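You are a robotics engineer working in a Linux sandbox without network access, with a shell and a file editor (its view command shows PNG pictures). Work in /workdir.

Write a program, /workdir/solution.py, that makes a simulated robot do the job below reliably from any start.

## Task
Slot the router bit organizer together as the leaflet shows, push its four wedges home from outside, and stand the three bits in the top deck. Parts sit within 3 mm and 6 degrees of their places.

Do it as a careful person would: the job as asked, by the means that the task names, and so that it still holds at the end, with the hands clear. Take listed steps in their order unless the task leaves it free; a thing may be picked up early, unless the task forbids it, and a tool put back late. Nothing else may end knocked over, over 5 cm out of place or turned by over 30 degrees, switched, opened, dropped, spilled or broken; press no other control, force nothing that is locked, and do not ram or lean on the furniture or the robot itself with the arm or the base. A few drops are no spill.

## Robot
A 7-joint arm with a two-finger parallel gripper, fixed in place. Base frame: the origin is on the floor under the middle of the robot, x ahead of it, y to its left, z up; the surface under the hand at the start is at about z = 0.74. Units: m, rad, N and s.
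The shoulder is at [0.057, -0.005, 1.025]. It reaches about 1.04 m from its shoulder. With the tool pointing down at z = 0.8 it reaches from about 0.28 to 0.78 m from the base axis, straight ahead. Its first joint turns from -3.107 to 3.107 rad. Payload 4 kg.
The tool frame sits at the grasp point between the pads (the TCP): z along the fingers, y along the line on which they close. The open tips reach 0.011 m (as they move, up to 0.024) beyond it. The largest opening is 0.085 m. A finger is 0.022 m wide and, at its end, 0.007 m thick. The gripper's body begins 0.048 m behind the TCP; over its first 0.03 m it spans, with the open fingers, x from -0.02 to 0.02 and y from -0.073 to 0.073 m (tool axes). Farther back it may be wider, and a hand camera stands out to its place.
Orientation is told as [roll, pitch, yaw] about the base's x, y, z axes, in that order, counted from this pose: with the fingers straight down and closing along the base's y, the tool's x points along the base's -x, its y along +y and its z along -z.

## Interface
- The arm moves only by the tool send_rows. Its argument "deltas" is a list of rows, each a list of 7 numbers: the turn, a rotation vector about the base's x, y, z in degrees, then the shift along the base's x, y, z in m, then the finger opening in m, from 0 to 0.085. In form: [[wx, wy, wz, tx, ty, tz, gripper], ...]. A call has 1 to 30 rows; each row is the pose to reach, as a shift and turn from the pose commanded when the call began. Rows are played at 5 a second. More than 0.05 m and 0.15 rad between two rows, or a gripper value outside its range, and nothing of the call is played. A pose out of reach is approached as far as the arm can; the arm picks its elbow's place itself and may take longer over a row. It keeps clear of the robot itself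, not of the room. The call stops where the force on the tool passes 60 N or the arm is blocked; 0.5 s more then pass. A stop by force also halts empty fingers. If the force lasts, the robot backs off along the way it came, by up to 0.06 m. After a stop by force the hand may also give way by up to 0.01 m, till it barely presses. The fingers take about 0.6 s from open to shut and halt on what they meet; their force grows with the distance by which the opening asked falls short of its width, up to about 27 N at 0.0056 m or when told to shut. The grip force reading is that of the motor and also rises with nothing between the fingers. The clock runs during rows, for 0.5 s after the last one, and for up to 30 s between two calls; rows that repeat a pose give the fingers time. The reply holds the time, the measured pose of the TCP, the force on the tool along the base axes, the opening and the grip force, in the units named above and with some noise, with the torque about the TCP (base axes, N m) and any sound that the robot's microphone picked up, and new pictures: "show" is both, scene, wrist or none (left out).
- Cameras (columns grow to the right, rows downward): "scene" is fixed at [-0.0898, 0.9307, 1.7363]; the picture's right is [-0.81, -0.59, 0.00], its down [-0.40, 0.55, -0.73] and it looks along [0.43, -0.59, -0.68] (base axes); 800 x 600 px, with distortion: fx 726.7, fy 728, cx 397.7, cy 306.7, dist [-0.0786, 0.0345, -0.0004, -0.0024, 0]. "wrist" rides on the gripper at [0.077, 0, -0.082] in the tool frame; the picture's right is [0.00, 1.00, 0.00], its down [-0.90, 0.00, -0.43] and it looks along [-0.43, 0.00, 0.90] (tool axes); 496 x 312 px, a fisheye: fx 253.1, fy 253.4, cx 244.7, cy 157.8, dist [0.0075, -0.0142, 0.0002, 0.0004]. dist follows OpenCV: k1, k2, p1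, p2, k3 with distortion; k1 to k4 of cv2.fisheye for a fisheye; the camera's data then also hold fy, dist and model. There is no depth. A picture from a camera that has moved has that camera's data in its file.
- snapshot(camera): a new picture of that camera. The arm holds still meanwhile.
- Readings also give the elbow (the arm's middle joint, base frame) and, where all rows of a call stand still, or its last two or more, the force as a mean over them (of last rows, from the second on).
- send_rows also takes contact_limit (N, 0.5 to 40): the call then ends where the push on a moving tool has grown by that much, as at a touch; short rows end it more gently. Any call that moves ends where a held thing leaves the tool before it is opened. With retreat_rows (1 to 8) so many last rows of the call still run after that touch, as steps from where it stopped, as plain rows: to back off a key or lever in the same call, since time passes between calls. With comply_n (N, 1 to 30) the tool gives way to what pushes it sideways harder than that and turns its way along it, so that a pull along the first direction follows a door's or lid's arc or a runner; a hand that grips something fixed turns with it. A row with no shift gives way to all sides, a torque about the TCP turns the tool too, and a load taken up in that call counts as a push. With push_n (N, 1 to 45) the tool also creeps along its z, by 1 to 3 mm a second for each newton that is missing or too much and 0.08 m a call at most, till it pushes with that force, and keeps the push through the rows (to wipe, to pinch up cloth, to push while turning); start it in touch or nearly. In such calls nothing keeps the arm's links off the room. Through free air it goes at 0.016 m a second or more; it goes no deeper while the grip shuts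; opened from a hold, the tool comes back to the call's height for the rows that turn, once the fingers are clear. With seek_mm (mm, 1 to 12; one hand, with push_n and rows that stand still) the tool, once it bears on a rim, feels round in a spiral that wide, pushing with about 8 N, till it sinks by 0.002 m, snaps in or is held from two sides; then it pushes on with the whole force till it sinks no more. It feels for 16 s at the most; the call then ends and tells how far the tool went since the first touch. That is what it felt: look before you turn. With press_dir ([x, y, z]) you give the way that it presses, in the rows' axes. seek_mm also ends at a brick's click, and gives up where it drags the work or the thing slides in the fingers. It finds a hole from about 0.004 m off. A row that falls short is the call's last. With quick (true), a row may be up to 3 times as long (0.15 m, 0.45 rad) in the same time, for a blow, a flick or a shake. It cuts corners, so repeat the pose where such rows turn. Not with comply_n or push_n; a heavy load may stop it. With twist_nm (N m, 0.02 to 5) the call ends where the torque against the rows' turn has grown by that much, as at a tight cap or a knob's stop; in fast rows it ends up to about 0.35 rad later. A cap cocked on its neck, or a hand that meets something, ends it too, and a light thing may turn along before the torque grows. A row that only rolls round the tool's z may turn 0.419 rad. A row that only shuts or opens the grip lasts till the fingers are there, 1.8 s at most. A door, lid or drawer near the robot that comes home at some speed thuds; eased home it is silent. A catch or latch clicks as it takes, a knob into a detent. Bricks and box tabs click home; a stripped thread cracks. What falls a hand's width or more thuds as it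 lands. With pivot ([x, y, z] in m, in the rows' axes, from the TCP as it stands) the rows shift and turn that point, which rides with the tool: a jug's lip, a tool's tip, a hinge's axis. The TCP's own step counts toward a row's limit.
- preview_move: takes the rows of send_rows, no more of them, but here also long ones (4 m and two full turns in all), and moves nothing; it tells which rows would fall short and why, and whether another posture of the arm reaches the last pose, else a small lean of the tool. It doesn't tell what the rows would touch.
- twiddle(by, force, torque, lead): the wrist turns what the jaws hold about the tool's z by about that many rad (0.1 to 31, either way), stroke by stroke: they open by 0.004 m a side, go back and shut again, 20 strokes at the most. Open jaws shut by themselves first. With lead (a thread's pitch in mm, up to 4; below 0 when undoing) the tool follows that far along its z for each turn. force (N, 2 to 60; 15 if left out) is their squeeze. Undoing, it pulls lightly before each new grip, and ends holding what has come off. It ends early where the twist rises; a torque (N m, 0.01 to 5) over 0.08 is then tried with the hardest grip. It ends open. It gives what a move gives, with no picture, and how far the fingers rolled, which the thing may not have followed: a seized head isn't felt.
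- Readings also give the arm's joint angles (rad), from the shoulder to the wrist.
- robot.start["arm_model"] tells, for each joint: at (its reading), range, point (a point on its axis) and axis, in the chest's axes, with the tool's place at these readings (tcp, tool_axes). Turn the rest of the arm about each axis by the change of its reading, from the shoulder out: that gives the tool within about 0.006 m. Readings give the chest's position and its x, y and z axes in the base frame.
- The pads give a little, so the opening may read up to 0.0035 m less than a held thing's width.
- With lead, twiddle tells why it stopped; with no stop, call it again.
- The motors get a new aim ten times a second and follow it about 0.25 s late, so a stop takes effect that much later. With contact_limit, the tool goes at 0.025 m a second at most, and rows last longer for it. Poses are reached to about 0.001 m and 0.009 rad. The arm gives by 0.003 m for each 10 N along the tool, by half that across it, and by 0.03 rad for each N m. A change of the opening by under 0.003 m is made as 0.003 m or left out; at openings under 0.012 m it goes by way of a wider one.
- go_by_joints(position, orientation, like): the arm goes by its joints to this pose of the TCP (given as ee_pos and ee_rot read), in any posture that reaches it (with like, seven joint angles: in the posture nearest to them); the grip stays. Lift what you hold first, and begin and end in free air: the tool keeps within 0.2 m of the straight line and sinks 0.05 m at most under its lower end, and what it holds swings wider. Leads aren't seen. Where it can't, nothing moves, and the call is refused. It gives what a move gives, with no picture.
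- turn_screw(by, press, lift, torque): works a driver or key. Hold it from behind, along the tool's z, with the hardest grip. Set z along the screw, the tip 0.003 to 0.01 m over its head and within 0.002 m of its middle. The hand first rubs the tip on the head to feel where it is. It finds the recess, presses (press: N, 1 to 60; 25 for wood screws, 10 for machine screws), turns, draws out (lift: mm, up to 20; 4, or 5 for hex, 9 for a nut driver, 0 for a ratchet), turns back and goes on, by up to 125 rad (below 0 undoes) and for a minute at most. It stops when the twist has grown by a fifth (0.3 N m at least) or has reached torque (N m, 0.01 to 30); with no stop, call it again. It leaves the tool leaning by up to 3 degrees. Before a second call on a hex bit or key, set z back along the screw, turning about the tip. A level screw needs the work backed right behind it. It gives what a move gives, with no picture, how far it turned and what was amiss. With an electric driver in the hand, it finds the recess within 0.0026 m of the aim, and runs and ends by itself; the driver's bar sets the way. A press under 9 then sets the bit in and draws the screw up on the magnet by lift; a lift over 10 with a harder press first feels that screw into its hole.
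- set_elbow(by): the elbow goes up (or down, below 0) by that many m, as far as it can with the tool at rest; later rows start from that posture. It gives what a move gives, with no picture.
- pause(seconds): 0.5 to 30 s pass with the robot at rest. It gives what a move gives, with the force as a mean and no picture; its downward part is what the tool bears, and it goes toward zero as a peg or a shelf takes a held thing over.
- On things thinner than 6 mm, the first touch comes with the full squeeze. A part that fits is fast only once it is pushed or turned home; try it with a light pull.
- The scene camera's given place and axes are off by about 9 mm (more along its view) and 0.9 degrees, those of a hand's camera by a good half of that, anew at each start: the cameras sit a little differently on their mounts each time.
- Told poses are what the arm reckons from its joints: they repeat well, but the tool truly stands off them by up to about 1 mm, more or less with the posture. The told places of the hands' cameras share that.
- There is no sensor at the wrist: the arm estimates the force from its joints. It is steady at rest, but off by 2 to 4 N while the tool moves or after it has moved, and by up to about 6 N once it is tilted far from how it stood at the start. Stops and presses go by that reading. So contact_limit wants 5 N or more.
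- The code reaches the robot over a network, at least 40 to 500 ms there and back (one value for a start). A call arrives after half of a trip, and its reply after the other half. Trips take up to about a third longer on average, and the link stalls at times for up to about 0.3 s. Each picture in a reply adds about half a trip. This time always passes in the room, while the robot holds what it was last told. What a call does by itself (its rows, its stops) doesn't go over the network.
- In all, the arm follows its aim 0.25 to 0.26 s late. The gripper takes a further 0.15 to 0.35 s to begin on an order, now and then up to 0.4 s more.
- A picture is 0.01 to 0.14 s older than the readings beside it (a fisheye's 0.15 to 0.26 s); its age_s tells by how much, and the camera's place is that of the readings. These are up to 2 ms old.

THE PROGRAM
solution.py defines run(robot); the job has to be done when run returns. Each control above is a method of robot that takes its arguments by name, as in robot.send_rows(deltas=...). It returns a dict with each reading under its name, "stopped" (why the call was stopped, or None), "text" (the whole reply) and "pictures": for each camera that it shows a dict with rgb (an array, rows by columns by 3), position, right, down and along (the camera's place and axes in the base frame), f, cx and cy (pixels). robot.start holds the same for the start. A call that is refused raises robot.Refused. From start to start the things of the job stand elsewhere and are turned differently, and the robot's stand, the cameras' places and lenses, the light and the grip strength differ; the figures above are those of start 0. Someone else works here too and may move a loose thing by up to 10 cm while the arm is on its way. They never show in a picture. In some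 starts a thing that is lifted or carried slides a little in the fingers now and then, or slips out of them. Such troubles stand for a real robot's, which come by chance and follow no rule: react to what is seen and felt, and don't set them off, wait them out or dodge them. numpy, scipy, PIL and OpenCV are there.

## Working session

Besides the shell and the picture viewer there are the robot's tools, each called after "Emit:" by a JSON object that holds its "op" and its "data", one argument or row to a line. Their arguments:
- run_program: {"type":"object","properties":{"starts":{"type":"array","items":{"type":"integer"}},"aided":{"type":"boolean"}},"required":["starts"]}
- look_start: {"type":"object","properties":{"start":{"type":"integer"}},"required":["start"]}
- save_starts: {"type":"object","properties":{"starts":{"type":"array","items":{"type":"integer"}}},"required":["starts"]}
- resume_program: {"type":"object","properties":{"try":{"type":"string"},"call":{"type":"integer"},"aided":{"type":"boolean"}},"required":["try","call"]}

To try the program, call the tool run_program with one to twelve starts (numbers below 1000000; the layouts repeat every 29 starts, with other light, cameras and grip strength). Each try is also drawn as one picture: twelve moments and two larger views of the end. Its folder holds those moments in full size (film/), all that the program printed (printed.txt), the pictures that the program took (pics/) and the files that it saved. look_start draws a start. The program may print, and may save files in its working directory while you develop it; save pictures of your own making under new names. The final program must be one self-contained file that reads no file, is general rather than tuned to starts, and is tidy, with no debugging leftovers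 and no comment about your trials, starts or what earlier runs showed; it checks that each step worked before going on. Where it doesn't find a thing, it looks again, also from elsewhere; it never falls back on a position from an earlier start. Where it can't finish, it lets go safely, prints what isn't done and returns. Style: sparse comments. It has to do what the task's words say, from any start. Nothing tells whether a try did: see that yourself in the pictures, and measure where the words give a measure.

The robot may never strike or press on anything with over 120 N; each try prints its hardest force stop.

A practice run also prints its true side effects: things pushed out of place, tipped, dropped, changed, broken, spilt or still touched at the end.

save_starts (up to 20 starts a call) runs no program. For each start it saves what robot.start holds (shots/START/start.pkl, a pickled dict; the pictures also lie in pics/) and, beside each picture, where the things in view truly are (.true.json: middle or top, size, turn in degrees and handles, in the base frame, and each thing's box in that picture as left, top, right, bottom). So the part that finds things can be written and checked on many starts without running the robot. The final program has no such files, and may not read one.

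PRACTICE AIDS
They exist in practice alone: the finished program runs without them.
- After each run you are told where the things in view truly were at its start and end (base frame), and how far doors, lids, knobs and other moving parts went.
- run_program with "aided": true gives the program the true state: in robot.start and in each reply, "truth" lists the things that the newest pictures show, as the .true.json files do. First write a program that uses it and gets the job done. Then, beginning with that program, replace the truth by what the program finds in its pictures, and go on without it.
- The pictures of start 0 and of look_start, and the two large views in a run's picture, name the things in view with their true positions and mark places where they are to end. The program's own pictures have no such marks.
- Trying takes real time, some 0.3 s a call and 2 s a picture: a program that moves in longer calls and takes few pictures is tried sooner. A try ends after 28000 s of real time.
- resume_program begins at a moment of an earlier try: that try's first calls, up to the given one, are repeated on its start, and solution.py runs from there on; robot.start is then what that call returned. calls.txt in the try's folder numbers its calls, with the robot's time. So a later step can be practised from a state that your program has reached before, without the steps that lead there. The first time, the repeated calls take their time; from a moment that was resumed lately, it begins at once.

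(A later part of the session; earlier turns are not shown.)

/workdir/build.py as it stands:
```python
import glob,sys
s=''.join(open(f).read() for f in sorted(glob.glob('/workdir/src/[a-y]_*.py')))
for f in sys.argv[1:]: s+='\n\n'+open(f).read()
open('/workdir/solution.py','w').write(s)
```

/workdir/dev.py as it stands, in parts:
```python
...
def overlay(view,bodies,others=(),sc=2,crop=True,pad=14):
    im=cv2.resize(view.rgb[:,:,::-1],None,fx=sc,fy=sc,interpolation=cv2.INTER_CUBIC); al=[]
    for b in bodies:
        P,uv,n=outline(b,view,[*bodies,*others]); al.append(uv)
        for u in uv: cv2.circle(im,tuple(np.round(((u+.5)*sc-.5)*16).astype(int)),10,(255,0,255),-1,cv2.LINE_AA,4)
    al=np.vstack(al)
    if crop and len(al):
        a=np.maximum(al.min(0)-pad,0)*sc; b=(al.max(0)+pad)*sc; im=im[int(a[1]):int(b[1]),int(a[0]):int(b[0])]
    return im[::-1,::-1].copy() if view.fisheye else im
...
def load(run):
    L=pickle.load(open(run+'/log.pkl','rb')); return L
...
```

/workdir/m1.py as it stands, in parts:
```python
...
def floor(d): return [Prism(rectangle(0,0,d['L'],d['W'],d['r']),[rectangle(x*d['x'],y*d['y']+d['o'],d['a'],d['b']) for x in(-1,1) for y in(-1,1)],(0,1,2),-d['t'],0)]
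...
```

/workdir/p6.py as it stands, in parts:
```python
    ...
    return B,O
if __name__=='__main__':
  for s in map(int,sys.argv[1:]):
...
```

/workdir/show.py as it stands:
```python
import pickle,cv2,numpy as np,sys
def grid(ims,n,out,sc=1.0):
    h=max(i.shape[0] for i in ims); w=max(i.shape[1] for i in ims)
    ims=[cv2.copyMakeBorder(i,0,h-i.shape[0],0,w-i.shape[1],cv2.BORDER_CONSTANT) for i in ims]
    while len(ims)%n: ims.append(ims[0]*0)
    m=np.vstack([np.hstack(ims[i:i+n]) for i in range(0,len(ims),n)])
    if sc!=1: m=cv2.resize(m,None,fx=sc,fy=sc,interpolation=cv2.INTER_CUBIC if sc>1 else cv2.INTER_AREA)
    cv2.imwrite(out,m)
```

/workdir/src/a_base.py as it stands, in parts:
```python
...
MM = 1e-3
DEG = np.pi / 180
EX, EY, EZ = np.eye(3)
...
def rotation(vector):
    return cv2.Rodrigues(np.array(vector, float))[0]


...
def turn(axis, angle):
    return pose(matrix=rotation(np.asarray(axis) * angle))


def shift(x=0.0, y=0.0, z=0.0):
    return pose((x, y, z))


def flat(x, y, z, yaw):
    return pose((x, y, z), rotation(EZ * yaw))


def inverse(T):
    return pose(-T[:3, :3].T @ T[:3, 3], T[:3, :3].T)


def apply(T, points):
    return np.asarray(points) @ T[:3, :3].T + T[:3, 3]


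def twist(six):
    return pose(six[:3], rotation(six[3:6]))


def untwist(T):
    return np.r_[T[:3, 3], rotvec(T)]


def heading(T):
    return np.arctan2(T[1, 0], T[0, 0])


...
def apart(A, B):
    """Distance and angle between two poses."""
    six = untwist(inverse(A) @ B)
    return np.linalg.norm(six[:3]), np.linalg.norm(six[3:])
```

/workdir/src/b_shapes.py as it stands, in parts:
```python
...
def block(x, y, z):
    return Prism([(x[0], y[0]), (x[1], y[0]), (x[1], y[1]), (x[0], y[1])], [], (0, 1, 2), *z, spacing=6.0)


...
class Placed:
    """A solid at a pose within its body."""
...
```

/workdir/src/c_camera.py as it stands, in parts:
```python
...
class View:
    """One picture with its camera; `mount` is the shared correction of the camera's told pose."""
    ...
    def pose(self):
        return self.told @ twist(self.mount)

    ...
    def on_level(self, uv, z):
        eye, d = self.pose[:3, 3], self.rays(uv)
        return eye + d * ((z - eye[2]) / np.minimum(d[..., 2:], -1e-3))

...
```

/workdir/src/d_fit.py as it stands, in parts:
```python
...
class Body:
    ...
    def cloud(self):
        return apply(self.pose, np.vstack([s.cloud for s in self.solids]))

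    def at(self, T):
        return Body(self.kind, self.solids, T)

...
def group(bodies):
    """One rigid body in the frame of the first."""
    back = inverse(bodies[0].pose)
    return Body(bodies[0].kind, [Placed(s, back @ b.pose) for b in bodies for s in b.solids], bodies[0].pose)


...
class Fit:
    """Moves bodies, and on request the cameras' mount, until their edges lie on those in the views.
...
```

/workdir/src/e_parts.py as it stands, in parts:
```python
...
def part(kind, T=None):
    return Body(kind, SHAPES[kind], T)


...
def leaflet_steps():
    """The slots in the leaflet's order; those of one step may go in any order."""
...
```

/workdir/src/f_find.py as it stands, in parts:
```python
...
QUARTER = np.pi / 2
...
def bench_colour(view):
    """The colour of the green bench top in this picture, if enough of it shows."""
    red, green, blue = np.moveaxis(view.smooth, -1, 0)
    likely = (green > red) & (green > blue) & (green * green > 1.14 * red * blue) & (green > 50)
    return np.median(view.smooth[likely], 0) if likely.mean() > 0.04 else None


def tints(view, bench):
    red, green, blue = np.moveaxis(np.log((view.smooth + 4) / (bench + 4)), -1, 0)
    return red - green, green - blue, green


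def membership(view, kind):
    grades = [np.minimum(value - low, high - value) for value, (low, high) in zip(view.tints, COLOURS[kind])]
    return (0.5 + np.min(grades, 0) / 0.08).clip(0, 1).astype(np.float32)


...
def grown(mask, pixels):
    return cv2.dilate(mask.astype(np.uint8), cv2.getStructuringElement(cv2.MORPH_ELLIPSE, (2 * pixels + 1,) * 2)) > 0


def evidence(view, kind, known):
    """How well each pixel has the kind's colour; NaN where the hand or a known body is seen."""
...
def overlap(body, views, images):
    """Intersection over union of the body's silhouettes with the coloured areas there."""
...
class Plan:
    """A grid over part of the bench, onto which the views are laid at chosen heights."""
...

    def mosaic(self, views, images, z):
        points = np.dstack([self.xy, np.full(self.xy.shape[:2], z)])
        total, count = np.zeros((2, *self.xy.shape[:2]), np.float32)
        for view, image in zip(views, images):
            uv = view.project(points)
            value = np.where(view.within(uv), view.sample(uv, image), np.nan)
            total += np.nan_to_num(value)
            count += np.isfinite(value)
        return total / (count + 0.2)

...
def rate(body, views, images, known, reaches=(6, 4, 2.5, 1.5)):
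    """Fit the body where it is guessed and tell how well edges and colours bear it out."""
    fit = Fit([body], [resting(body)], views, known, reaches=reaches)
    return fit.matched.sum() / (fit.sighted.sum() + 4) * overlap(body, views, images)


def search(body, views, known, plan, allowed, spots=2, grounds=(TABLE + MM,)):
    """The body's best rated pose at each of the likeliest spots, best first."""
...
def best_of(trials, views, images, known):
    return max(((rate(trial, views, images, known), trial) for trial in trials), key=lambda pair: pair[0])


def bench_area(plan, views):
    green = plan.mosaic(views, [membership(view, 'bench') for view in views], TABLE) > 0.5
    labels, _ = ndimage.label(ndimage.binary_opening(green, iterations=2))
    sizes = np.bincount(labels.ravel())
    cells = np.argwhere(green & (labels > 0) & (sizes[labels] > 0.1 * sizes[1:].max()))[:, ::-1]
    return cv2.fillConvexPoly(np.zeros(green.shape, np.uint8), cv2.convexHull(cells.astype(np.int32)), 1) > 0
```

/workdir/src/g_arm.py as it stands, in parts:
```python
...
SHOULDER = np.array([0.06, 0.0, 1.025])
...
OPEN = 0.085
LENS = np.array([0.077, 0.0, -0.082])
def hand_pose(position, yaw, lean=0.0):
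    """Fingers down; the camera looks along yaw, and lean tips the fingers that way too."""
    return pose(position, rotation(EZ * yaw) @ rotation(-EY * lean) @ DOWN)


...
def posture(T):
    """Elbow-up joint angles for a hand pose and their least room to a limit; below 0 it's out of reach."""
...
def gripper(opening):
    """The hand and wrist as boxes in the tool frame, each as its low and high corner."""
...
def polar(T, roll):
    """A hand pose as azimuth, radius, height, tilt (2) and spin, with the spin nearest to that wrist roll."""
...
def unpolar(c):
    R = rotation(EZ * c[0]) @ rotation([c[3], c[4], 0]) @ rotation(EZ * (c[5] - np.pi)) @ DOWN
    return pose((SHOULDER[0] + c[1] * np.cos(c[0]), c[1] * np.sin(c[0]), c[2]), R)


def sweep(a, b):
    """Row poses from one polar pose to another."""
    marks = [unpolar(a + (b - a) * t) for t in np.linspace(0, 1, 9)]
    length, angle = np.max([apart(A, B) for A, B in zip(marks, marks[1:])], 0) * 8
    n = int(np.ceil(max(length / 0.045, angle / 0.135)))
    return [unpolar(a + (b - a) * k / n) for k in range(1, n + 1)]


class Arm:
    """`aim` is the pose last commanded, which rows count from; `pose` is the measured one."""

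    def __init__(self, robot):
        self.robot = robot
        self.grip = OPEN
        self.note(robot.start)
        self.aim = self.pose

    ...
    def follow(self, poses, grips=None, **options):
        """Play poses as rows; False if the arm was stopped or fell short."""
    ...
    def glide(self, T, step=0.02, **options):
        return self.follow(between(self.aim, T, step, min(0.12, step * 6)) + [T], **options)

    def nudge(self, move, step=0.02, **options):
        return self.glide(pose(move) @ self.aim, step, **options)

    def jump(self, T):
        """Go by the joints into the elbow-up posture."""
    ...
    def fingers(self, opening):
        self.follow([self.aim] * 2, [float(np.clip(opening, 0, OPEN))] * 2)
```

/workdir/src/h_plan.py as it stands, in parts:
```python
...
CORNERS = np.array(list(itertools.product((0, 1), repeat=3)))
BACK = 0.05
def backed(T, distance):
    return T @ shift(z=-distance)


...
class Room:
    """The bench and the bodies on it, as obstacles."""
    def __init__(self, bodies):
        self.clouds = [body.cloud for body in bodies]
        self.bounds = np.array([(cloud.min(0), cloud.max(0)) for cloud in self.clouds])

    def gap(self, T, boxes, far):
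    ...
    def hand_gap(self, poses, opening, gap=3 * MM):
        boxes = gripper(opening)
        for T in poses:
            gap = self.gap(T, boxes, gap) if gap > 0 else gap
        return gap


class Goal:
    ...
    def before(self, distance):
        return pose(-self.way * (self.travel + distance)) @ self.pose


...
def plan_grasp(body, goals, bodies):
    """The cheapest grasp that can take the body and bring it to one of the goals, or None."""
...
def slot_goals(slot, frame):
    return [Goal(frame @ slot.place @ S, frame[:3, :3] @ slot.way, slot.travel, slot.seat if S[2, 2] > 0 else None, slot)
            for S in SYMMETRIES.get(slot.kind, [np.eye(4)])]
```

```bash
cd /workdir && ls runs/005_start0 runs/005_start0/pics | head -30; cat runs/005_start0/calls.txt | head -12; df -h /workdir | tail -1
cat >> src/h_plan.py <<'EOF'


def reachable(c):
    """The polar pose, drawn in as far as the arm's reach asks."""
    c = c.copy()
    while c[1] > 0.45 and posture(unpolar(c))[1] < 0.12:
        c[1] -= 0.01
    return c


def routes(a, b):
    yield [a, b]
    for height in (0.86, 0.92, 0.98, 1.06):
        for radius in (None, 0.52):
            ends = [reachable(np.r_[c[:2], max(c[2], height), c[3:]]) for c in (a, b)]
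            middle = [np.r_[c[0], min(c[1], radius), c[2], 0, 0, c[5]] for c in ends] if radius else []
            yield [a, ends[0], *middle, ends[1], b]


def plan_route(room, start, roll, end, opening, held=None):
    """Row poses from start to end that keep the hand, and a held (seat, box), clear of the room."""
    boxes, wanted = gripper(opening), 0.03

    def gap(T):
        hand = room.gap(T, boxes, wanted)
        return min(hand, room.gap(T @ held[0], held[1], wanted)) if held else hand

    spares = [(T[:3, 3], gap(T) - MM) for T in (start, end)]
    best = -np.inf, None
    for stops in routes(polar(start, roll), polar(end, posture(end)[0][6])):
        poses = [T for a, b in zip(stops, stops[1:]) for T in sweep(a, b, 0.35)]
        joints, margins = zip(*map(posture, [start] + poses + [end]))
        score = 0.0
        if min(margins) < min(0.02, margins[0], margins[-1]) or np.abs(np.diff(joints[1:], axis=0)).max(initial=0) > 1:
            score = -0.02
        for T in poses[::-1]:
            if score > best[0]:
                need = min(wanted, *(spare + 0.3 * np.linalg.norm(T[:3, 3] - p) for p, spare in spares))
                free = gap(T)
                score = min(score, free - need - (0.03 if free < min(MM, need) else 0))
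        if score > best[0]:
            best = score, stops
        if score > -MM:
            break
    return [T for a, b in zip(best[1], best[1][1:]) for T in sweep(a, b)]
EOF
python - <<'EOF'
s=open('/workdir/src/g_arm.py').read()
a=s.index("def sweep"); b=s.index("class Arm")
s=s[:a]+'''def sweep(a, b, pace=1.0):
    """Row poses from one polar pose to another, with short steps at both ends."""
    marks = [unpolar(a + (b - a) * t) for t in np.linspace(0, 1, 9)]
    length, angle = np.max([apart(A, B) for A, B in zip(marks, marks[1:])], 0) * 8
    n = int(np.ceil(max(length / 0.042, angle / 0.13) / pace - 0.01))
    return [unpolar(a + (b - a) * min((k + 0.4) / (n - 0.2), 1)) for k in range(n + 1)] if n else []


'''+s[b:]
open('/workdir/src/g_arm.py','w').write(s)
EOF
cat > src/j_job.py <<'EOF'


# ---------------------------------------------------------------- the job

class Failed(Exception):
    """The job can't go on."""


class Slipped(Exception):
    """The part is no longer between the fingers."""


SURE = 0.42
IN_HAND = np.r_[2 * MM, 0.4 * MM, 1.2 * MM, 0.25 * DEG, 2 * DEG, 0.25 * DEG]
ON_BENCH = np.r_[3 * MM, 3 * MM, 0.8 * MM, 0.4 * DEG, 0.4 * DEG, 1.5 * DEG]
PLAY = np.r_[0.4 * MM, 0.4 * MM, 0.2 * MM, 0.2 * DEG, 0.3 * DEG, 0.3 * DEG]


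def moved(A, B, body):
    """How far the body's farthest corner lies between two of its poses."""
    corners = np.array([body.low, body.high])[CORNERS, [0, 1, 2]]
    if body.kind in BITS:
        corners = corners * EZ
    return np.linalg.norm(apply(A, corners) - apply(B, corners), axis=1).max()


def level_spin(body):
    """Turn a bit about its own axis so that its x is level."""
    if body.kind in BITS:
        up = body.pose[2, :3]
        angle = np.arctan2(-up[0], up[1]) if abs(up[2]) < 0.9 else -heading(body.pose) * np.sign(up[2])
        body.pose = body.pose @ turn(EZ, angle)


class Job:
    def __init__(self, robot):
        self.robot, self.arm = robot, Arm(robot)
        self.mount = np.zeros(6)
        self.colour = np.array([130.0, 155.0, 130.0])
        self.steps = leaflet_steps()
        self.slots = [slot for step in self.steps for slot in step]
        self.floor = self.held = self.seat = None
        self.loose, self.scenery = [], []
        self.plan = Plan((-0.5, -1.0), (1.05, 1.0), 0.004)
        self.area = None

    @property
    def built(self):
        return [self.floor] + [slot.body for slot in self.slots if slot.body] if self.floor else []

    @property
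    def bodies(self):
        return self.built + self.loose + self.scenery

    def besides(self, *bodies):
        return [other for other in self.bodies if other not in bodies]

    # ------------------------------------------------------------ looking

    def look(self):
        view = View(self.robot.snapshot(camera='wrist')['pictures']['wrist'], self.mount)
        view.hand = self.arm.pose
        boxes = gripper(self.arm.opening)[:9] / MM + [[-1.5], [1.5]]
        if self.held:
            boxes[:4:2, 0, 1] += 1.5
            boxes[1:4:2, 1, 1] -= 1.5
        view.covers = [Body('hand', [block(*box.T) for box in boxes], view.hand)]
        colour = bench_colour(view)
        self.colour = self.colour if colour is None else colour
        view.tints = tints(view, self.colour)
        return view

    def travel(self, T, opening=None):
        """Go to a pose in free air, round whatever is known to be in the way."""
        arm = self.arm
        opening = arm.grip if opening is None else opening
        for attempt in range(4):
            held = (self.seat, np.array([[self.held.low, self.held.high]])) if self.held else None
            room = Room(self.bodies) if self.bodies else None
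            poses = plan_route(room, arm.aim, arm.joints[6], T, max(opening, arm.opening), held) + [T] * 2
            grips = np.where(np.arange(len(poses)) < min(3, len(poses) - 2), arm.grip, opening)
            arrived = arm.follow(poses, grips)
            self.check_hold()
            if arrived and abs(arm.joints[2]) < 0.6:
                return True
            if arm.stopped:
                arm.nudge(0.04 * EZ)
            elif not arrived:
                high = polar(arm.aim, arm.joints[6])
                arm.glide(unpolar(reachable(np.r_[high[:2], max(high[2], 0.98), high[3:]])))
                arm.jump(unpolar(reachable(np.r_[polar(T, 0)[:2], max(T[2, 3], 0.98), polar(T, 0)[3:]])))
            else:
                arm.jump(T)
                return arm.glide(T)
        return False

    def vantage(self, point, distance, spin, lean):
        """A hand pose from which the camera has the point before it, clear of the fingers."""
        azimuth = np.arctan2(point[1], point[0] - SHOULDER[0])
        T = hand_pose((0, 0, 0), azimuth + spin - np.pi, lean)
        sight = rotation(-EY * 19 * DEG) @ EZ
        T[:3, 3] = point - T[:3, :3] @ (distance * sight + LENS)
        return unpolar(reachable(polar(T, spin)))

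    def views_of(self, point, distance, ways):
        views = []
        for spin, lean in ways:
            for more in (0, 0.04, 0.08, 0.14):
                T = self.vantage(point, distance + more, spin, lean)
                if posture(T)[1] > 0.05 and Room(self.bodies).hand_gap([T], OPEN, 0.03) > 0.025:
                    if self.travel(T, OPEN):
                        views.append(self.look())
                    break
        return views

    @property
    def side(self):
        return QUARTER if self.arm.joints[6] > 0 else -QUARTER

    def scan(self, radius=0.48, height=1.04):
        """Pictures all along the bench."""
        scene = View(self.robot.start['pictures']['scene'], np.zeros(6))
        colour = bench_colour(scene)
        scene.tints = tints(scene, self.colour if colour is None else colour)
        seen = scene.on_level(np.argwhere(membership(scene, 'bench')[::6, ::6] > 0.5)[:, ::-1] * 6.0, TABLE) - SHOULDER
        seen = seen[np.hypot(seen[:, 0], seen[:, 1]) < 0.85]
        first, last = np.percentile(np.arctan2(seen[:, 1], seen[:, 0]), [1, 99]) if len(seen) > 100 else (-1.2, 1.4)
        azimuths = np.linspace(first + 0.12, last - 0.12, max(6, int((last - first) / 0.36)))
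        now = polar(self.arm.pose, 0)[0]
        views, side = [], self.side
        for azimuth in azimuths if abs(now - first) < abs(now - last) else azimuths[::-1]:
            if self.travel(unpolar([azimuth, radius, height, side / 6, 0, side]), OPEN):
                views.append(self.look())
        return views

    def seek(self, body, views, count=1, around=None, known=None, grounds=(TABLE + MM,)):
        """Up to count bodies like this one in the views, on the whole bench or around a point."""
        plan, allowed = self.plan, self.area
        if around is not None:
            plan = Plan(around[:2] - 0.28, around[:2] + 0.28, 0.004)
            allowed = np.linalg.norm(plan.xy - around[:2], axis=-1) < 0.17
        known = self.besides(body) if known is None else known
        found = []
        for score, seen in search(body, views, known, plan, allowed, 2 * count + 1, grounds):
            if score > SURE and len(found) < count and all(np.linalg.norm(seen.middle - o.middle) > 0.012 for o in found):
                level_spin(seen)
                found.append(seen)
        return found

    def survey(self):
        views = self.scan()
        near = np.linalg.norm(self.plan.xy - SHOULDER[:2], axis=-1) < 0.92
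        self.area = ndimage.binary_erosion(bench_area(self.plan, views), iterations=3) & near
        self.plan, self.area = self.plan.cropped(self.area)
        found = self.seek(part('floor'), views) or self.seek(part('floor'), self.scan(0.56, 1.1))
        if not found:
            raise Failed('the floor plate was not found')
        self.floor = found[0]
        self.scenery = self.seek(part('leaflet'), views)
        views += self.calibrate()
        self.stock(views)

    def calibrate(self):
        """Find the hand camera's true mount from views of the floor plate from three sides."""
        for attempt in range(3):
            side = self.side
            views = self.views_of(self.floor.middle, 0.26, [(side, -15 * DEG), (0, 10 * DEG), (-side, -15 * DEG)])
            self.mount[:] = 0
            spreads = np.r_[10 * MM, 10 * MM, 0.6 * MM, 0.3 * DEG, 0.3 * DEG, 3 * DEG]
            weight = np.diag(np.r_[4 * MM, 4 * MM, 7 * MM, [0.6 * DEG] * 3] ** -2.0)
            fit = Fit([self.floor], [spreads], views, mount_weight=weight, reaches=(10, 8, 5, 3, 2, 1.5))
            if len(views) == 3 and (fit.matched > 0.55 * fit.sighted).all():
                return views
            self.mount[:] = 0
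            self.floor = (self.seek(self.floor, views[-1:], around=self.floor.middle)
                          or self.seek(self.floor, self.scan()) or [self.floor])[0]
        raise Failed('the floor plate could not be measured')

    def stock(self, views):
        """Find the rack, the parts and the other things on the bench."""
        self.scenery = []
        racked = group([part('rack')] + [part('cheek', shift(x, 0, 0.014)) for x in (-0.03, 0.03)])
        for rack in self.seek(racked, views):
            self.scenery.append(part('rack', rack.pose))
            self.loose += [part('cheek', rack.pose @ shift(x, 0, 0.014)) for x in (-0.03, 0.03)]
        for kind in ('deck', 'rail', 'block', 'leaflet', *BITS, 'wedge'):
            count = sum(slot.kind == kind for slot in self.slots)
            (self.loose if count else self.scenery).extend(self.seek(part(kind), views, max(count, 1)))
        if self.floor.pose[:2, 1] @ self.floor.pose[:2, 3] < 0:
            self.floor.pose = self.floor.pose @ turn(EZ, np.pi)

    def confirm(self, body, views):
        """Refine a loose body in close views; False if it isn't about where it was."""
        known = self.besides(body)
        images = [evidence(view, body.kind, known) for view in views]
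        score, seen = best_of([body.at(body.pose @ T) for T in [np.eye(4)]], views, images, known)
        if score > SURE:
            body.pose = seen.pose
            level_spin(body)
        return score > SURE

    def refind(self, body, views=()):
        around = body.middle
        for attempt in range(3):
            found = self.seek(body, views, around=around if attempt < 2 else None) if views else []
            if found:
                body.pose = found[0].pose
                return True
            side = self.side
            if attempt == 0:
                views = self.views_of(np.r_[around[:2], TABLE], 0.32, [(side, -15 * DEG), (side / 3, 5 * DEG)])
            elif attempt == 1:
                views = self.scan()
        self.loose.remove(body)
        return False

    def track(self, views, focus=()):
        """Refit the organizer as a whole, then the parts in focus within their play."""
        others = self.loose + self.scenery + ([self.held] if self.held else [])
        whole = group(self.built)
        fit = Fit([whole], [ON_BENCH], views, others, reaches=(7, 4, 2.5, 1.5))
        if fit.support[0] < 0.45:
            return False
        change = whole.pose @ inverse(self.floor.pose)
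        for body in self.built:
            body.pose = change @ body.pose
        if focus:
            Fit([slot.body for slot in focus], [PLAY] * len(focus), views, others + self.built, reaches=(2.5, 1.5))
        return True

    def frame(self, slot):
        """The floor plate's pose as the places that this slot bears on tell it."""
        if not slot.parents:
            return self.floor.pose
        points = np.array([np.r_[parent.place[0, 3] if len(slot.parents) > 1 else slot.place[0, 3], slot.place[1:3, 3]]
                           for parent in slot.parents])
        back = inverse(self.floor.pose)
        true = np.array([apply(back @ parent.body.pose @ inverse(parent.place), point)
                         for parent, point in zip(slot.parents, points)])
        yaw = np.arctan2(*(true[-1] - true[0])[1::-1]) if len(points) > 1 else 0
        return self.floor.pose @ flat(*true.mean(0), yaw) @ pose(-points.mean(0))

    # ------------------------------------------------------------ handling

    def check_hold(self):
        if self.held:
            self.held.pose = self.arm.pose @ self.seat
            if self.arm.opening < 0.005:
                raise Slipped

    def watch_hold(self, view):
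        """Measure how the part sits between the fingers."""
        held = Body(self.held.kind, [Placed(solid, self.seat) for solid in self.held.solids], view.hand)
        fit = Fit([held], [IN_HAND], [view], reaches=(6, 4, 2.5, 1.5))
        if fit.support[0] > 0.45:
            self.seat = inverse(view.hand) @ held.pose @ self.seat
        self.check_hold()
        return fit.support[0] > 0.45

    def take(self, body, grasp):
        """Look closely, then grip and lift; False if the body has to be planned for anew."""
        arm, planned, views = self.arm, body.pose, []
        room = Room(self.bodies)
        for distance in (0.115, BACK):
            stands = [backed(body.pose @ grasp.seat, d) for d in np.arange(distance, BACK - MM, -0.02)]
            T = next((T for T in stands if posture(T)[1] > 0.05), stands[-1])
            opening = next((w for w in (OPEN, 0.06) if room.hand_gap([T, backed(body.pose @ grasp.seat, BACK)], w, 0.01) > 0.007),
                           grasp.opening)
            if not self.travel(T, max(opening, grasp.opening)):
                return False
            views.append(self.look())
            if not self.confirm(body, views):
                self.refind(body, views[-1:])
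                return False
            if moved(planned, body.pose, body) > 0.008:
                return False
        T = body.pose @ grasp.seat
        arm.fingers(grasp.opening)
        if not (arm.glide(backed(T, 0.03), contact_limit=10) and arm.glide(T, 0.005, contact_limit=8)):
            if apart(arm.pose, T)[0] > 3 * MM:
                arm.glide(backed(arm.aim, BACK))
                return False
        slip = untwist(inverse(arm.pose) @ T) * [1, 0, 1, 0, 1, 0]
        arm.fingers(0)
        if not -0.004 < arm.opening - grasp.width < 0.002:
            arm.fingers(grasp.opening)
            arm.glide(backed(arm.aim, BACK))
            return False
        self.loose.remove(body)
        self.held, self.seat = body, twist(slip) @ inverse(grasp.seat)
        arm.nudge(0.025 * EZ, 0.008)
        self.check_hold()
        return True

    def let_go(self, opening):
        self.check_hold()
        body, self.held = self.held, None
        self.arm.fingers(opening)
        self.arm.glide(backed(self.arm.aim, BACK), 0.012)
        return body

    def goal_now(self, goal):
        return min(slot_goals(goal.slot, self.frame(goal.slot)), key=lambda g: apart(g.pose, goal.pose)[1])

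    def insert(self, grasp):
        """Bring the held part to its slot and push it in."""
        arm, goal, slot = self.arm, grasp.goal, grasp.goal.slot
        self.travel(shift(z=0.02) @ goal.before(0.01) @ inverse(self.seat))
        miss = np.zeros(3)
        for attempt in range(12):
            view = self.look()
            self.watch_hold(view)
            if not self.track([view], slot.parents):
                raise Failed('the organizer was lost from sight')
            goal = self.goal_now(goal)
            hover = goal.before(0.003) @ inverse(self.seat)
            distance, angle = apart(arm.pose, hover)
            if distance > 2.5 * MM or angle > 0.5 * DEG:
                arm.glide(hover, 0.005, contact_limit=10)
                self.check_hold()
                continue
            lead = inverse(goal.pose) @ pose(goal.way * goal.travel) @ goal.pose
            middle = np.r_[0, 0, 0]
            move = goal.pose[:3, 3] - self.held.pose[:3, 3]
            arm.nudge(move + arm.pose[:3, 3] - arm.aim[:3, 3] - goal.way * (move @ goal.way) + goal.way * (move @ goal.way + 2 * MM), 0.003, contact_limit=12)
            self.check_hold()
            short = (goal.pose[:3, 3] - self.held.pose[:3, 3]) @ goal.way
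            self.note('push', short=short)
            if short < 1.5 * MM:
                return True
            arm.nudge(-goal.way * (goal.travel + 0.003 - short), 0.008)
            self.check_hold()
        return False

    def note(self, *a, **k):
        pass

    def fill(self, slots):
        """Fill one of the slots."""
        plans = []
        for body in self.loose:
            goals = [goal for slot in slots if slot.kind == body.kind for goal in slot_goals(slot, self.floor.pose)]
            grasp = plan_grasp(body, goals, self.bodies) if goals else None
            if grasp:
                plans.append((grasp.cost, len(plans), body, grasp))
        if not plans:
            raise Failed(f'no grasp for the {slots[0].name}')
        *_, body, grasp = min(plans)
        if not self.take(body, grasp):
            return
        slot = grasp.goal.slot
        if not self.insert(grasp):
            raise Failed(f'the {slot.name} would not go in')
        self.let_go(grasp.release)
        body.pose = self.frame(slot) @ slot.place
        slot.body = body
        self.track([self.look()], [slot])

    def work(self):
        self.survey()
        self.assemble()

    def assemble(self):
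        for step in self.steps:
            for attempt in range(10):
                slots = [slot for slot in step if not slot.body]
                if slots:
                    self.fill(slots)


def run(robot):
    job = Job(robot)
    try:
        job.work()
    except Failed as reason:
        print(reason)
EOF
python - <<'EOF'
s=open('/workdir/src/f_find.py').read()
s=s.replace("""    def mosaic(self,""","""    def cropped(self, area):
        \"\"\"The plan and an area on it, cut down to that area with a border.\"\"\"
        window = ndimage.find_objects(grown(area, 25).astype(int))[0]
        xy = self.xy[window]
        return Plan(xy[0, 0], xy[-1, -1] + self.cell / 2, self.cell), area[window]

    def mosaic(self,""")
open('/workdir/src/f_find.py','w').write(s)
s=open('/workdir/src/h_plan.py').read()
s=s.replace("for cloud in self.clouds])\n","for cloud in self.clouds]).reshape(-1, 2, 3)\n")
open('/workdir/src/h_plan.py','w').write(s)
s=open('/workdir/src/j_job.py').read()
s=s.replace("room = Room(self.bodies) if self.bodies else None","room = Room(self.bodies)")
s=s.replace("""            lead = inverse(goal.pose) @ pose(goal.way * goal.travel) @ goal.pose
            middle = np.r_[0, 0, 0]
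""","").replace("move + arm.pose[:3, 3] - arm.aim[:3, 3] - goal.way * (move @ goal.way) + goal.way * (move @ goal.way + 2 * MM)","move + arm.pose[:3, 3] - arm.aim[:3, 3] + goal.way * 2 * MM")
open('/workdir/src/j_job.py','w').write(s)
EOF
cat > hook.py <<'EOF'
import pickle, time, traceback, base64, zlib
_log = open('log.txt', 'w'); _looks = []; _states = []
np.set_printoptions(precision=2, suppress=True, linewidth=200)
def _six(v): return np.round(np.r_[np.array(v[:3]) * 1e3, np.array(v[3:6]) / DEG], 2)
_S = dict(clock=0, calls=0, job=None)
def _say(*a): print('%.0f c%d p%d' % (_S['clock'], _S['calls'], len(_looks)), *a, file=_log, flush=True)
def _state(j):
    return dict(mount=j.mount.tolist(), colour=j.colour.tolist(), floor=j.floor.pose.tolist() if j.floor else None, loose=[(b.kind, b.pose.tolist()) for b in j.loose],
                scenery=[(b.kind, b.pose.tolist()) for b in j.scenery], slots=[s.body.pose.tolist() if s.body else None for s in j.slots],
                held=(j.held.kind, j.seat.tolist()) if j.held else None, aim=j.arm.aim.tolist(), grip=j.arm.grip, calls=_S['calls'],
                area=None if j.area is None else (j.plan.xy[0, 0].tolist(), j.plan.xy[-1, -1].tolist(), base64.b64encode(zlib.compress(j.area.tobytes())).decode()))
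def _restore(j, s):
    j.mount[:] = s['mount']; j.colour = np.array(s['colour']); j.floor = part('floor', np.array(s['floor']))
    j.loose = [part(k, np.array(T)) for k, T in s['loose']]; j.scenery = [part(k, np.array(T)) for k, T in s['scenery']]
    for sl, T in zip(j.slots, s['slots']): sl.body = None if T is None else part(sl.kind, np.array(T))
    j.arm.aim = np.array(s['aim']); j.arm.grip = s['grip']; _S['calls'] = s['calls']
    if s['held']: j.held = part(s['held'][0]); j.seat = np.array(s['held'][1]); j.check_hold()
    j.plan = Plan(s['area'][0], np.array(s['area'][1]) + .002, .004); j.area = np.frombuffer(zlib.decompress(base64.b64decode(s['area'][2])), bool).reshape(j.plan.xy.shape[:2])
class _Robot:
    def __init__(self, r): self._r = r; self.start = r.start; self.Refused = r.Refused
    def __getattr__(self, n):
        def f(**k):
            try: r = getattr(self._r, n)(**k)
            except self.Refused as e: _say('REFUSED', n, str(e)[:200]); raise
            _S['calls'] += 1; _S['clock'] = r.get('clock', _S['clock']); _S['reply'] = r
            if n == 'go_by_joints': _say('  jump', np.array(r['joint angles']))
            t = r.get('text', '')
            if r.get('stopped'): _say('  STOP', str(r['stopped'])[:90], 'F', np.array(r['force']))
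            for l in t.split('\n'):
                if any(w in l for w in ('sound', 'short', 'click', 'thud')): _say('  TEXT', l[:200])
            return r
        return f
def _wrap(cls, name, before=None, after=None):
    if not hasattr(cls, name): return
    f = getattr(cls, name)
    def g(self, *a, **k):
        x = before(self, *a, **k) if before else None
        r = f(self, *a, **k)
        if after: after(self, x, r, *a, **k)
        return r
    setattr(cls, name, g)
_fits = []
_wrap(Fit, '_judge', after=lambda f, x, r: _fits.append(f) or _fits.__delitem__(slice(0, -4)))
_wrap(Job, 'look', after=lambda j, x, v: _looks.append(dict(_state(j), area=None, hand=v.hand, opening=j.arm.opening, clock=_S['clock'])))
def _fill0(j, slots, *a): _states.append(_state(j)); _say('FILL', len(_states) - 1, [s.name for s in slots])
_wrap(Job, 'fill', _fill0)
def _take0(j, b, g, *a):
    T = b.pose @ g.seat; _say(' take', b.kind, (b.middle * 1e3).round(), 'cost %.1f lean %.0f open %.0f/%.0f' % (g.cost, np.arccos(-T[2, 2]) / DEG, g.opening * 1e3, g.release * 1e3), 'seat', (g.seat[:3, 3] * 1e3).round(1), '->', g.goal.slot.name if g.goal.slot else 'aside')
_wrap(Job, 'take', _take0, lambda j, x, r, *a: _say(' took', r, 'opening %.1f' % (j.arm.opening * 1e3)))
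_wrap(Job, 'confirm', lambda j, b, *a: b.pose.copy(), lambda j, x, r, b, *a: _say('  confirm', r, _six(untwist(inverse(x) @ b.pose)) if b.kind not in BITS else (b.pose - x)[:3, 3] * 1e3, 'z %.1f' % (b.cloud[:, 2].min() * 1e3), _fits[-1].support))
_wrap(Job, 'watch_hold', lambda j, *a: j.seat.copy(), lambda j, x, r, *a: _say('  hold', r, _six(untwist(j.seat @ inverse(x))), _fits[-1].support))
_wrap(Job, 'track', lambda j, *a, **k: j.floor.pose.copy(), lambda j, x, r, v, focus=(), **k: _say('  track', r, _six(untwist(inverse(x) @ j.floor.pose)), _fits[-2 if focus and r else -1].support, *[_six(untwist(inverse(j.floor.pose @ s.place) @ s.body.pose)) for s in focus if s.body], _fits[-1].support))
_wrap(Job, 'refind', after=lambda j, x, r, b, *a, **k: _say('  refind', b.kind, r, (b.middle * 1e3).round(), b.pose[2, :3]))
_wrap(Job, 'travel', after=lambda j, x, r, T, *a, **k: (not r) and _say('  TRAVEL FAILED', T[:3, 3]))
_wrap(Job, 'survey', after=lambda j, x, r: _say('survey', _six(j.mount), [b.kind for b in j.bodies]))
Job.note = lambda j, *a, **k: _say('  ', *a, *['%s %s' % (n, np.round(np.array(v) * 1e3, 2)) for n, v in k.items()], 'F', j.arm.force)
_run = run
def run(robot):
    t0 = time.time()
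    try:
        if 'RESUME' in globals():
            Job.survey = lambda j: _restore(j, RESUME)
        _run(_Robot(robot))
    except Exception:
        _say(traceback.format_exc()); print(traceback.format_exc()[-600:])
    _say('END real %.0f cpu %.0f' % (time.time() - t0, time.process_time()))
    pickle.dump(dict(looks=_looks, states=_states), open('dev.pkl', 'wb'))
EOF
python build.py hook.py && python -c "import solution" && rm -f log.txt
```

```text
runs/005_start0:
calls.txt
film
film.png
log.pkl
pics
printed.txt
solution.py

runs/005_start0/pics:
000_scene.json
000_scene.png
000_wrist.json
000_wrist.png
004_wrist.json
004_wrist.png
009_wrist.json
009_wrist.png
014_wrist.json
014_wrist.png
019_wrist.json
019_wrist.png
024_wrist.json
024_wrist.png
029_wrist.json
029_wrist.png
031_wrist.json
031_wrist.png
036_wrist.json
036_wrist.png
1 3.6 s go_by_joints
2 5.0 s send_rows
3 5.1 s snapshot
4 6.4 s send_rows
5 10.8 s go_by_joints
6 12.2 s send_rows
7 12.3 s snapshot
8 13.6 s send_rows
9 20.4 s go_by_joints
10 21.8 s send_rows
11 21.9 s snapshot
12 23.2 s send_rows
/dev/vda        252G  1.7G   80G   3% /
```

Emit:
{"op": "run_program", "data": {
  "starts": [0]
}}

```text
start 0: the program ran to its end; ended at 126 s after 62 calls; force stops 0; side effects: none; picture: runs/008_start0/film.png
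truly, at the start (base frame, m): organizer floor middle [0.528, 0.263, 0.748], turned 9.0 degrees; stepped cheek middle [0.541, 0.395, 0.798], turned -90.0 degrees; stepped cheek middle [0.541, 0.455, 0.798], turned -90.0 degrees; notched rail middle [0.5, 0.547, 0.758], turned -32.0 degrees; drilled deck middle [0.41, -0.22, 0.746], turned -90.0 degrees; locking wedge middle [0.653, 0.003, 0.751], turned -178.0 degrees; locking wedge middle [0.586, -0.276, 0.75], turned 43.0 degrees; drilled deck middle [0.49, -0.161, 0.746], turned -81.0 degrees; locking wedge middle [0.678, 0.124, 0.75], turned -113.0 degrees; locking wedge middle [0.575, -0.138, 0.75], turned 117.0 degrees; red router bit middle [0.668, -0.323, 0.762], turned 22.0 degrees; yellow router bit middle [0.813, -0.158, 0.765], turned 155.0 degrees; blue router bit middle [0.423, -0.024, 0.766], turned -157.0 degrees; leaflet middle [0.831, 0.168, 0.873], turned -86.0 degrees
truly, at the end (base frame, m): organizer floor middle [0.528, 0.263, 0.748], turned 9.0 degrees; stepped cheek middle [0.541, 0.395, 0.798], turned -90.0 degrees; stepped cheek middle [0.541, 0.455, 0.798], turned -90.0 degrees; notched rail middle [0.5, 0.547, 0.758], turned -32.0 degrees; drilled deck middle [0.41, -0.22, 0.746], turned -90.0 degrees; locking wedge middle [0.653, 0.003, 0.751], turned -178.0 degrees; locking wedge middle [0.586, -0.276, 0.75], turned 43.0 degrees; drilled deck middle [0.49, -0.161, 0.746], turned -81.0 degrees; locking wedge middle [0.678, 0.124, 0.75], turned -113.0 degrees; locking wedge middle [0.575, -0.138, 0.75], turned 117.0 degrees; red router bit middle [0.668, -0.323, 0.762], turned 22.0 degrees; yellow router bit middle [0.813, -0.158, 0.765], turned 155.0 degrees; blue router bit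 middle [0.423, -0.024, 0.766], turned -157.0 degrees
no grasp for the left cheek
```

```bash
cd /workdir && cat runs/008_start0/log.txt; ls runs/008_start0/pics | grep png | tr '\n' ' '; cat > rv.py <<'EOF'
from dev import *
def run_views(run):
    D=pickle.load(open(f'runs/{run}/dev.pkl','rb')); F=[f for f in sorted(glob.glob(f'runs/{run}/pics/*wrist.png'),key=lambda f:int(f.split('/')[-1].split('_')[0]))][-len(D['looks']):]
    return D,F
def get(D,F,i,nxt=True):
    l=D['looks'][i]; p=json.load(open(F[i][:-3]+'json')); p['rgb']=cv2.imread(F[i])[:,:,::-1].copy()
    n=D['looks'][min(i+1,len(F)-1)] if nxt else l
    v=View(p,np.array(n['mount'])); v.hand=l['hand']; boxes=gripper(l['opening'])[:9]/MM+[[-1.5],[1.5]]
    if l['held']: boxes[:4:2,0,1]+=1.5; boxes[1:4:2,1,1]-=1.5
    v.covers=[Body('hand',[block(*b.T) for b in boxes],v.hand)]; v.tints=tints(v,np.array(l['colour']))
    kinds=[s.kind for st in leaflet_steps() for s in st]
    built=([part('floor',np.array(n['floor']))] if n['floor'] else [])+[part(k,np.array(T)) for k,T in zip(kinds,n['slots']) if T]
    loose=[part(k,np.array(T)) for k,T in n['loose']]; sc=[part(k,np.array(T)) for k,T in n['scenery']]
    h=n['held'] if l['held'] and n['held'] else l['held']; held=[part(h[0],v.hand@np.array(h[1]))] if h else []
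    return v,built,loose,sc,held
if __name__=='__main__':
    D,F=run_views(sys.argv[1]); ims=[]; sc=float(sys.argv[4]) if len(sys.argv)>4 else 1; raw=len(sys.argv)>5
    for i in eval(sys.argv[2]):
        v,a,b,c,d=get(D,F,i); im=overlay(v,a+b+c+d,sc=sc,crop=False) if not raw else cv2.resize(v.rgb[::-1,::-1,::-1],None,fx=sc,fy=sc,interpolation=cv2.INTER_CUBIC); cv2.putText(im,str(i+1),(5,20),0,.6,(0,0,255),2); ims.append(im)
    grid(ims,int(sys.argv[3]),'v/a.jpg')
EOF
sed -i 's/    al=np.vstack(al)/    al=np.vstack(al) if al else []/' dev.py
```

```text
6 c2 p0   jump [ 0.86  0.44  0.01  1.34 -0.27  1.42  1.8 ]
22 c14 p5   jump [-0.97  0.44 -0.    1.34 -0.26  1.41  1.78]
43 c22 p8   jump [ 0.73  0.69  0.03  1.36  0.26  1.16 -1.89]
44 c24 p9 survey [ 3.37 -3.03 -3.47  0.09 -0.13  0.1 ] ['floor', 'cheek', 'cheek', 'deck', 'deck', 'rail', 'red bit', 'yellow bit', 'blue bit', 'wedge', 'wedge', 'wedge', 'wedge', 'rack', 'block', 'leaflet']
44 c24 p9 FILL 0 ['left cheek', 'right cheek']
44 c24 p9  take cheek [541. 395. 796.] cost 0.1 lean 0 open 30/24 seat [ 0.   8.  70.5] -> left cheek
68 c26 p10   confirm False [0. 0. 0. 0. 0. 0.] z 740.2 [0.76]
90 c42 p18   refind cheek False [541. 395. 796.] [-0.01 -0.    1.  ]
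90 c42 p18  took False opening 85.3
90 c42 p18 FILL 1 ['left cheek', 'right cheek']
90 c42 p18  take cheek [541. 455. 796.] cost 0.1 lean 0 open 30/24 seat [ 0.   8.  70.5] -> left cheek
100 c44 p19   confirm False [0. 0. 0. 0. 0. 0.] z 740.7 [0.92]
125 c60 p26   jump [-0.63  0.44  0.01  1.34  0.26  1.41 -1.78]
126 c62 p27   refind cheek False [541. 455. 796.] [-0.01 -0.    1.  ]
126 c62 p27  took False opening 85.3
126 c62 p27 FILL 2 ['left cheek', 'right cheek']
126 c62 p27 END real 136 cpu 37
000_scene.png 000_wrist.png 005_wrist.png 007_wrist.png 010_wrist.png 012_wrist.png 014_wrist.png 020_wrist.png 023_wrist.png 025_wrist.png 030_wrist.png 033_wrist.png 035_wrist.png 038_wrist.png 040_wrist.png 043_wrist.png 045_wrist.png 047_wrist.png 050_wrist.png 052_wrist.png 055_wrist.png 057_wrist.png 060_wrist.png 062_wrist.png 065_wrist.png 067_wrist.png 069_wrist.png 072_wrist.png 076_wrist.png 
```

```bash
cd /workdir && cat > t1.py <<'EOF'
from rv import *
D,F=run_views('008_start0'); ims=[]
for i in (9,18):
    v,a,b,c,d=get(D,F,i,False); ch=b[0]; known=[x for x in a+b+c if x is not ch]
    e=evidence(v,'cheek',known); print(overlap(ch,[v],[e]), rate(ch,[v],[e],known), ch.pose[:3,3], v.tints[2].max())
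    ims+=[overlay(v,[ch],known,sc=1.5,crop=False),cv2.resize(np.dstack([np.nan_to_num(e,nan=.5)*255]*3).astype(np.uint8)[::-1,::-1],None,fx=1.5,fy=1.5)]
grid(ims,2,'v/a.jpg')
EOF
python t1.py
```

```text
0.7078140900092728 0.4984147109133056 [0.5456 0.4549 0.7521] 0.5638608561068914
0.3 0.26875 [0.5464 0.4551 0.7526] 0.506576871220811
```

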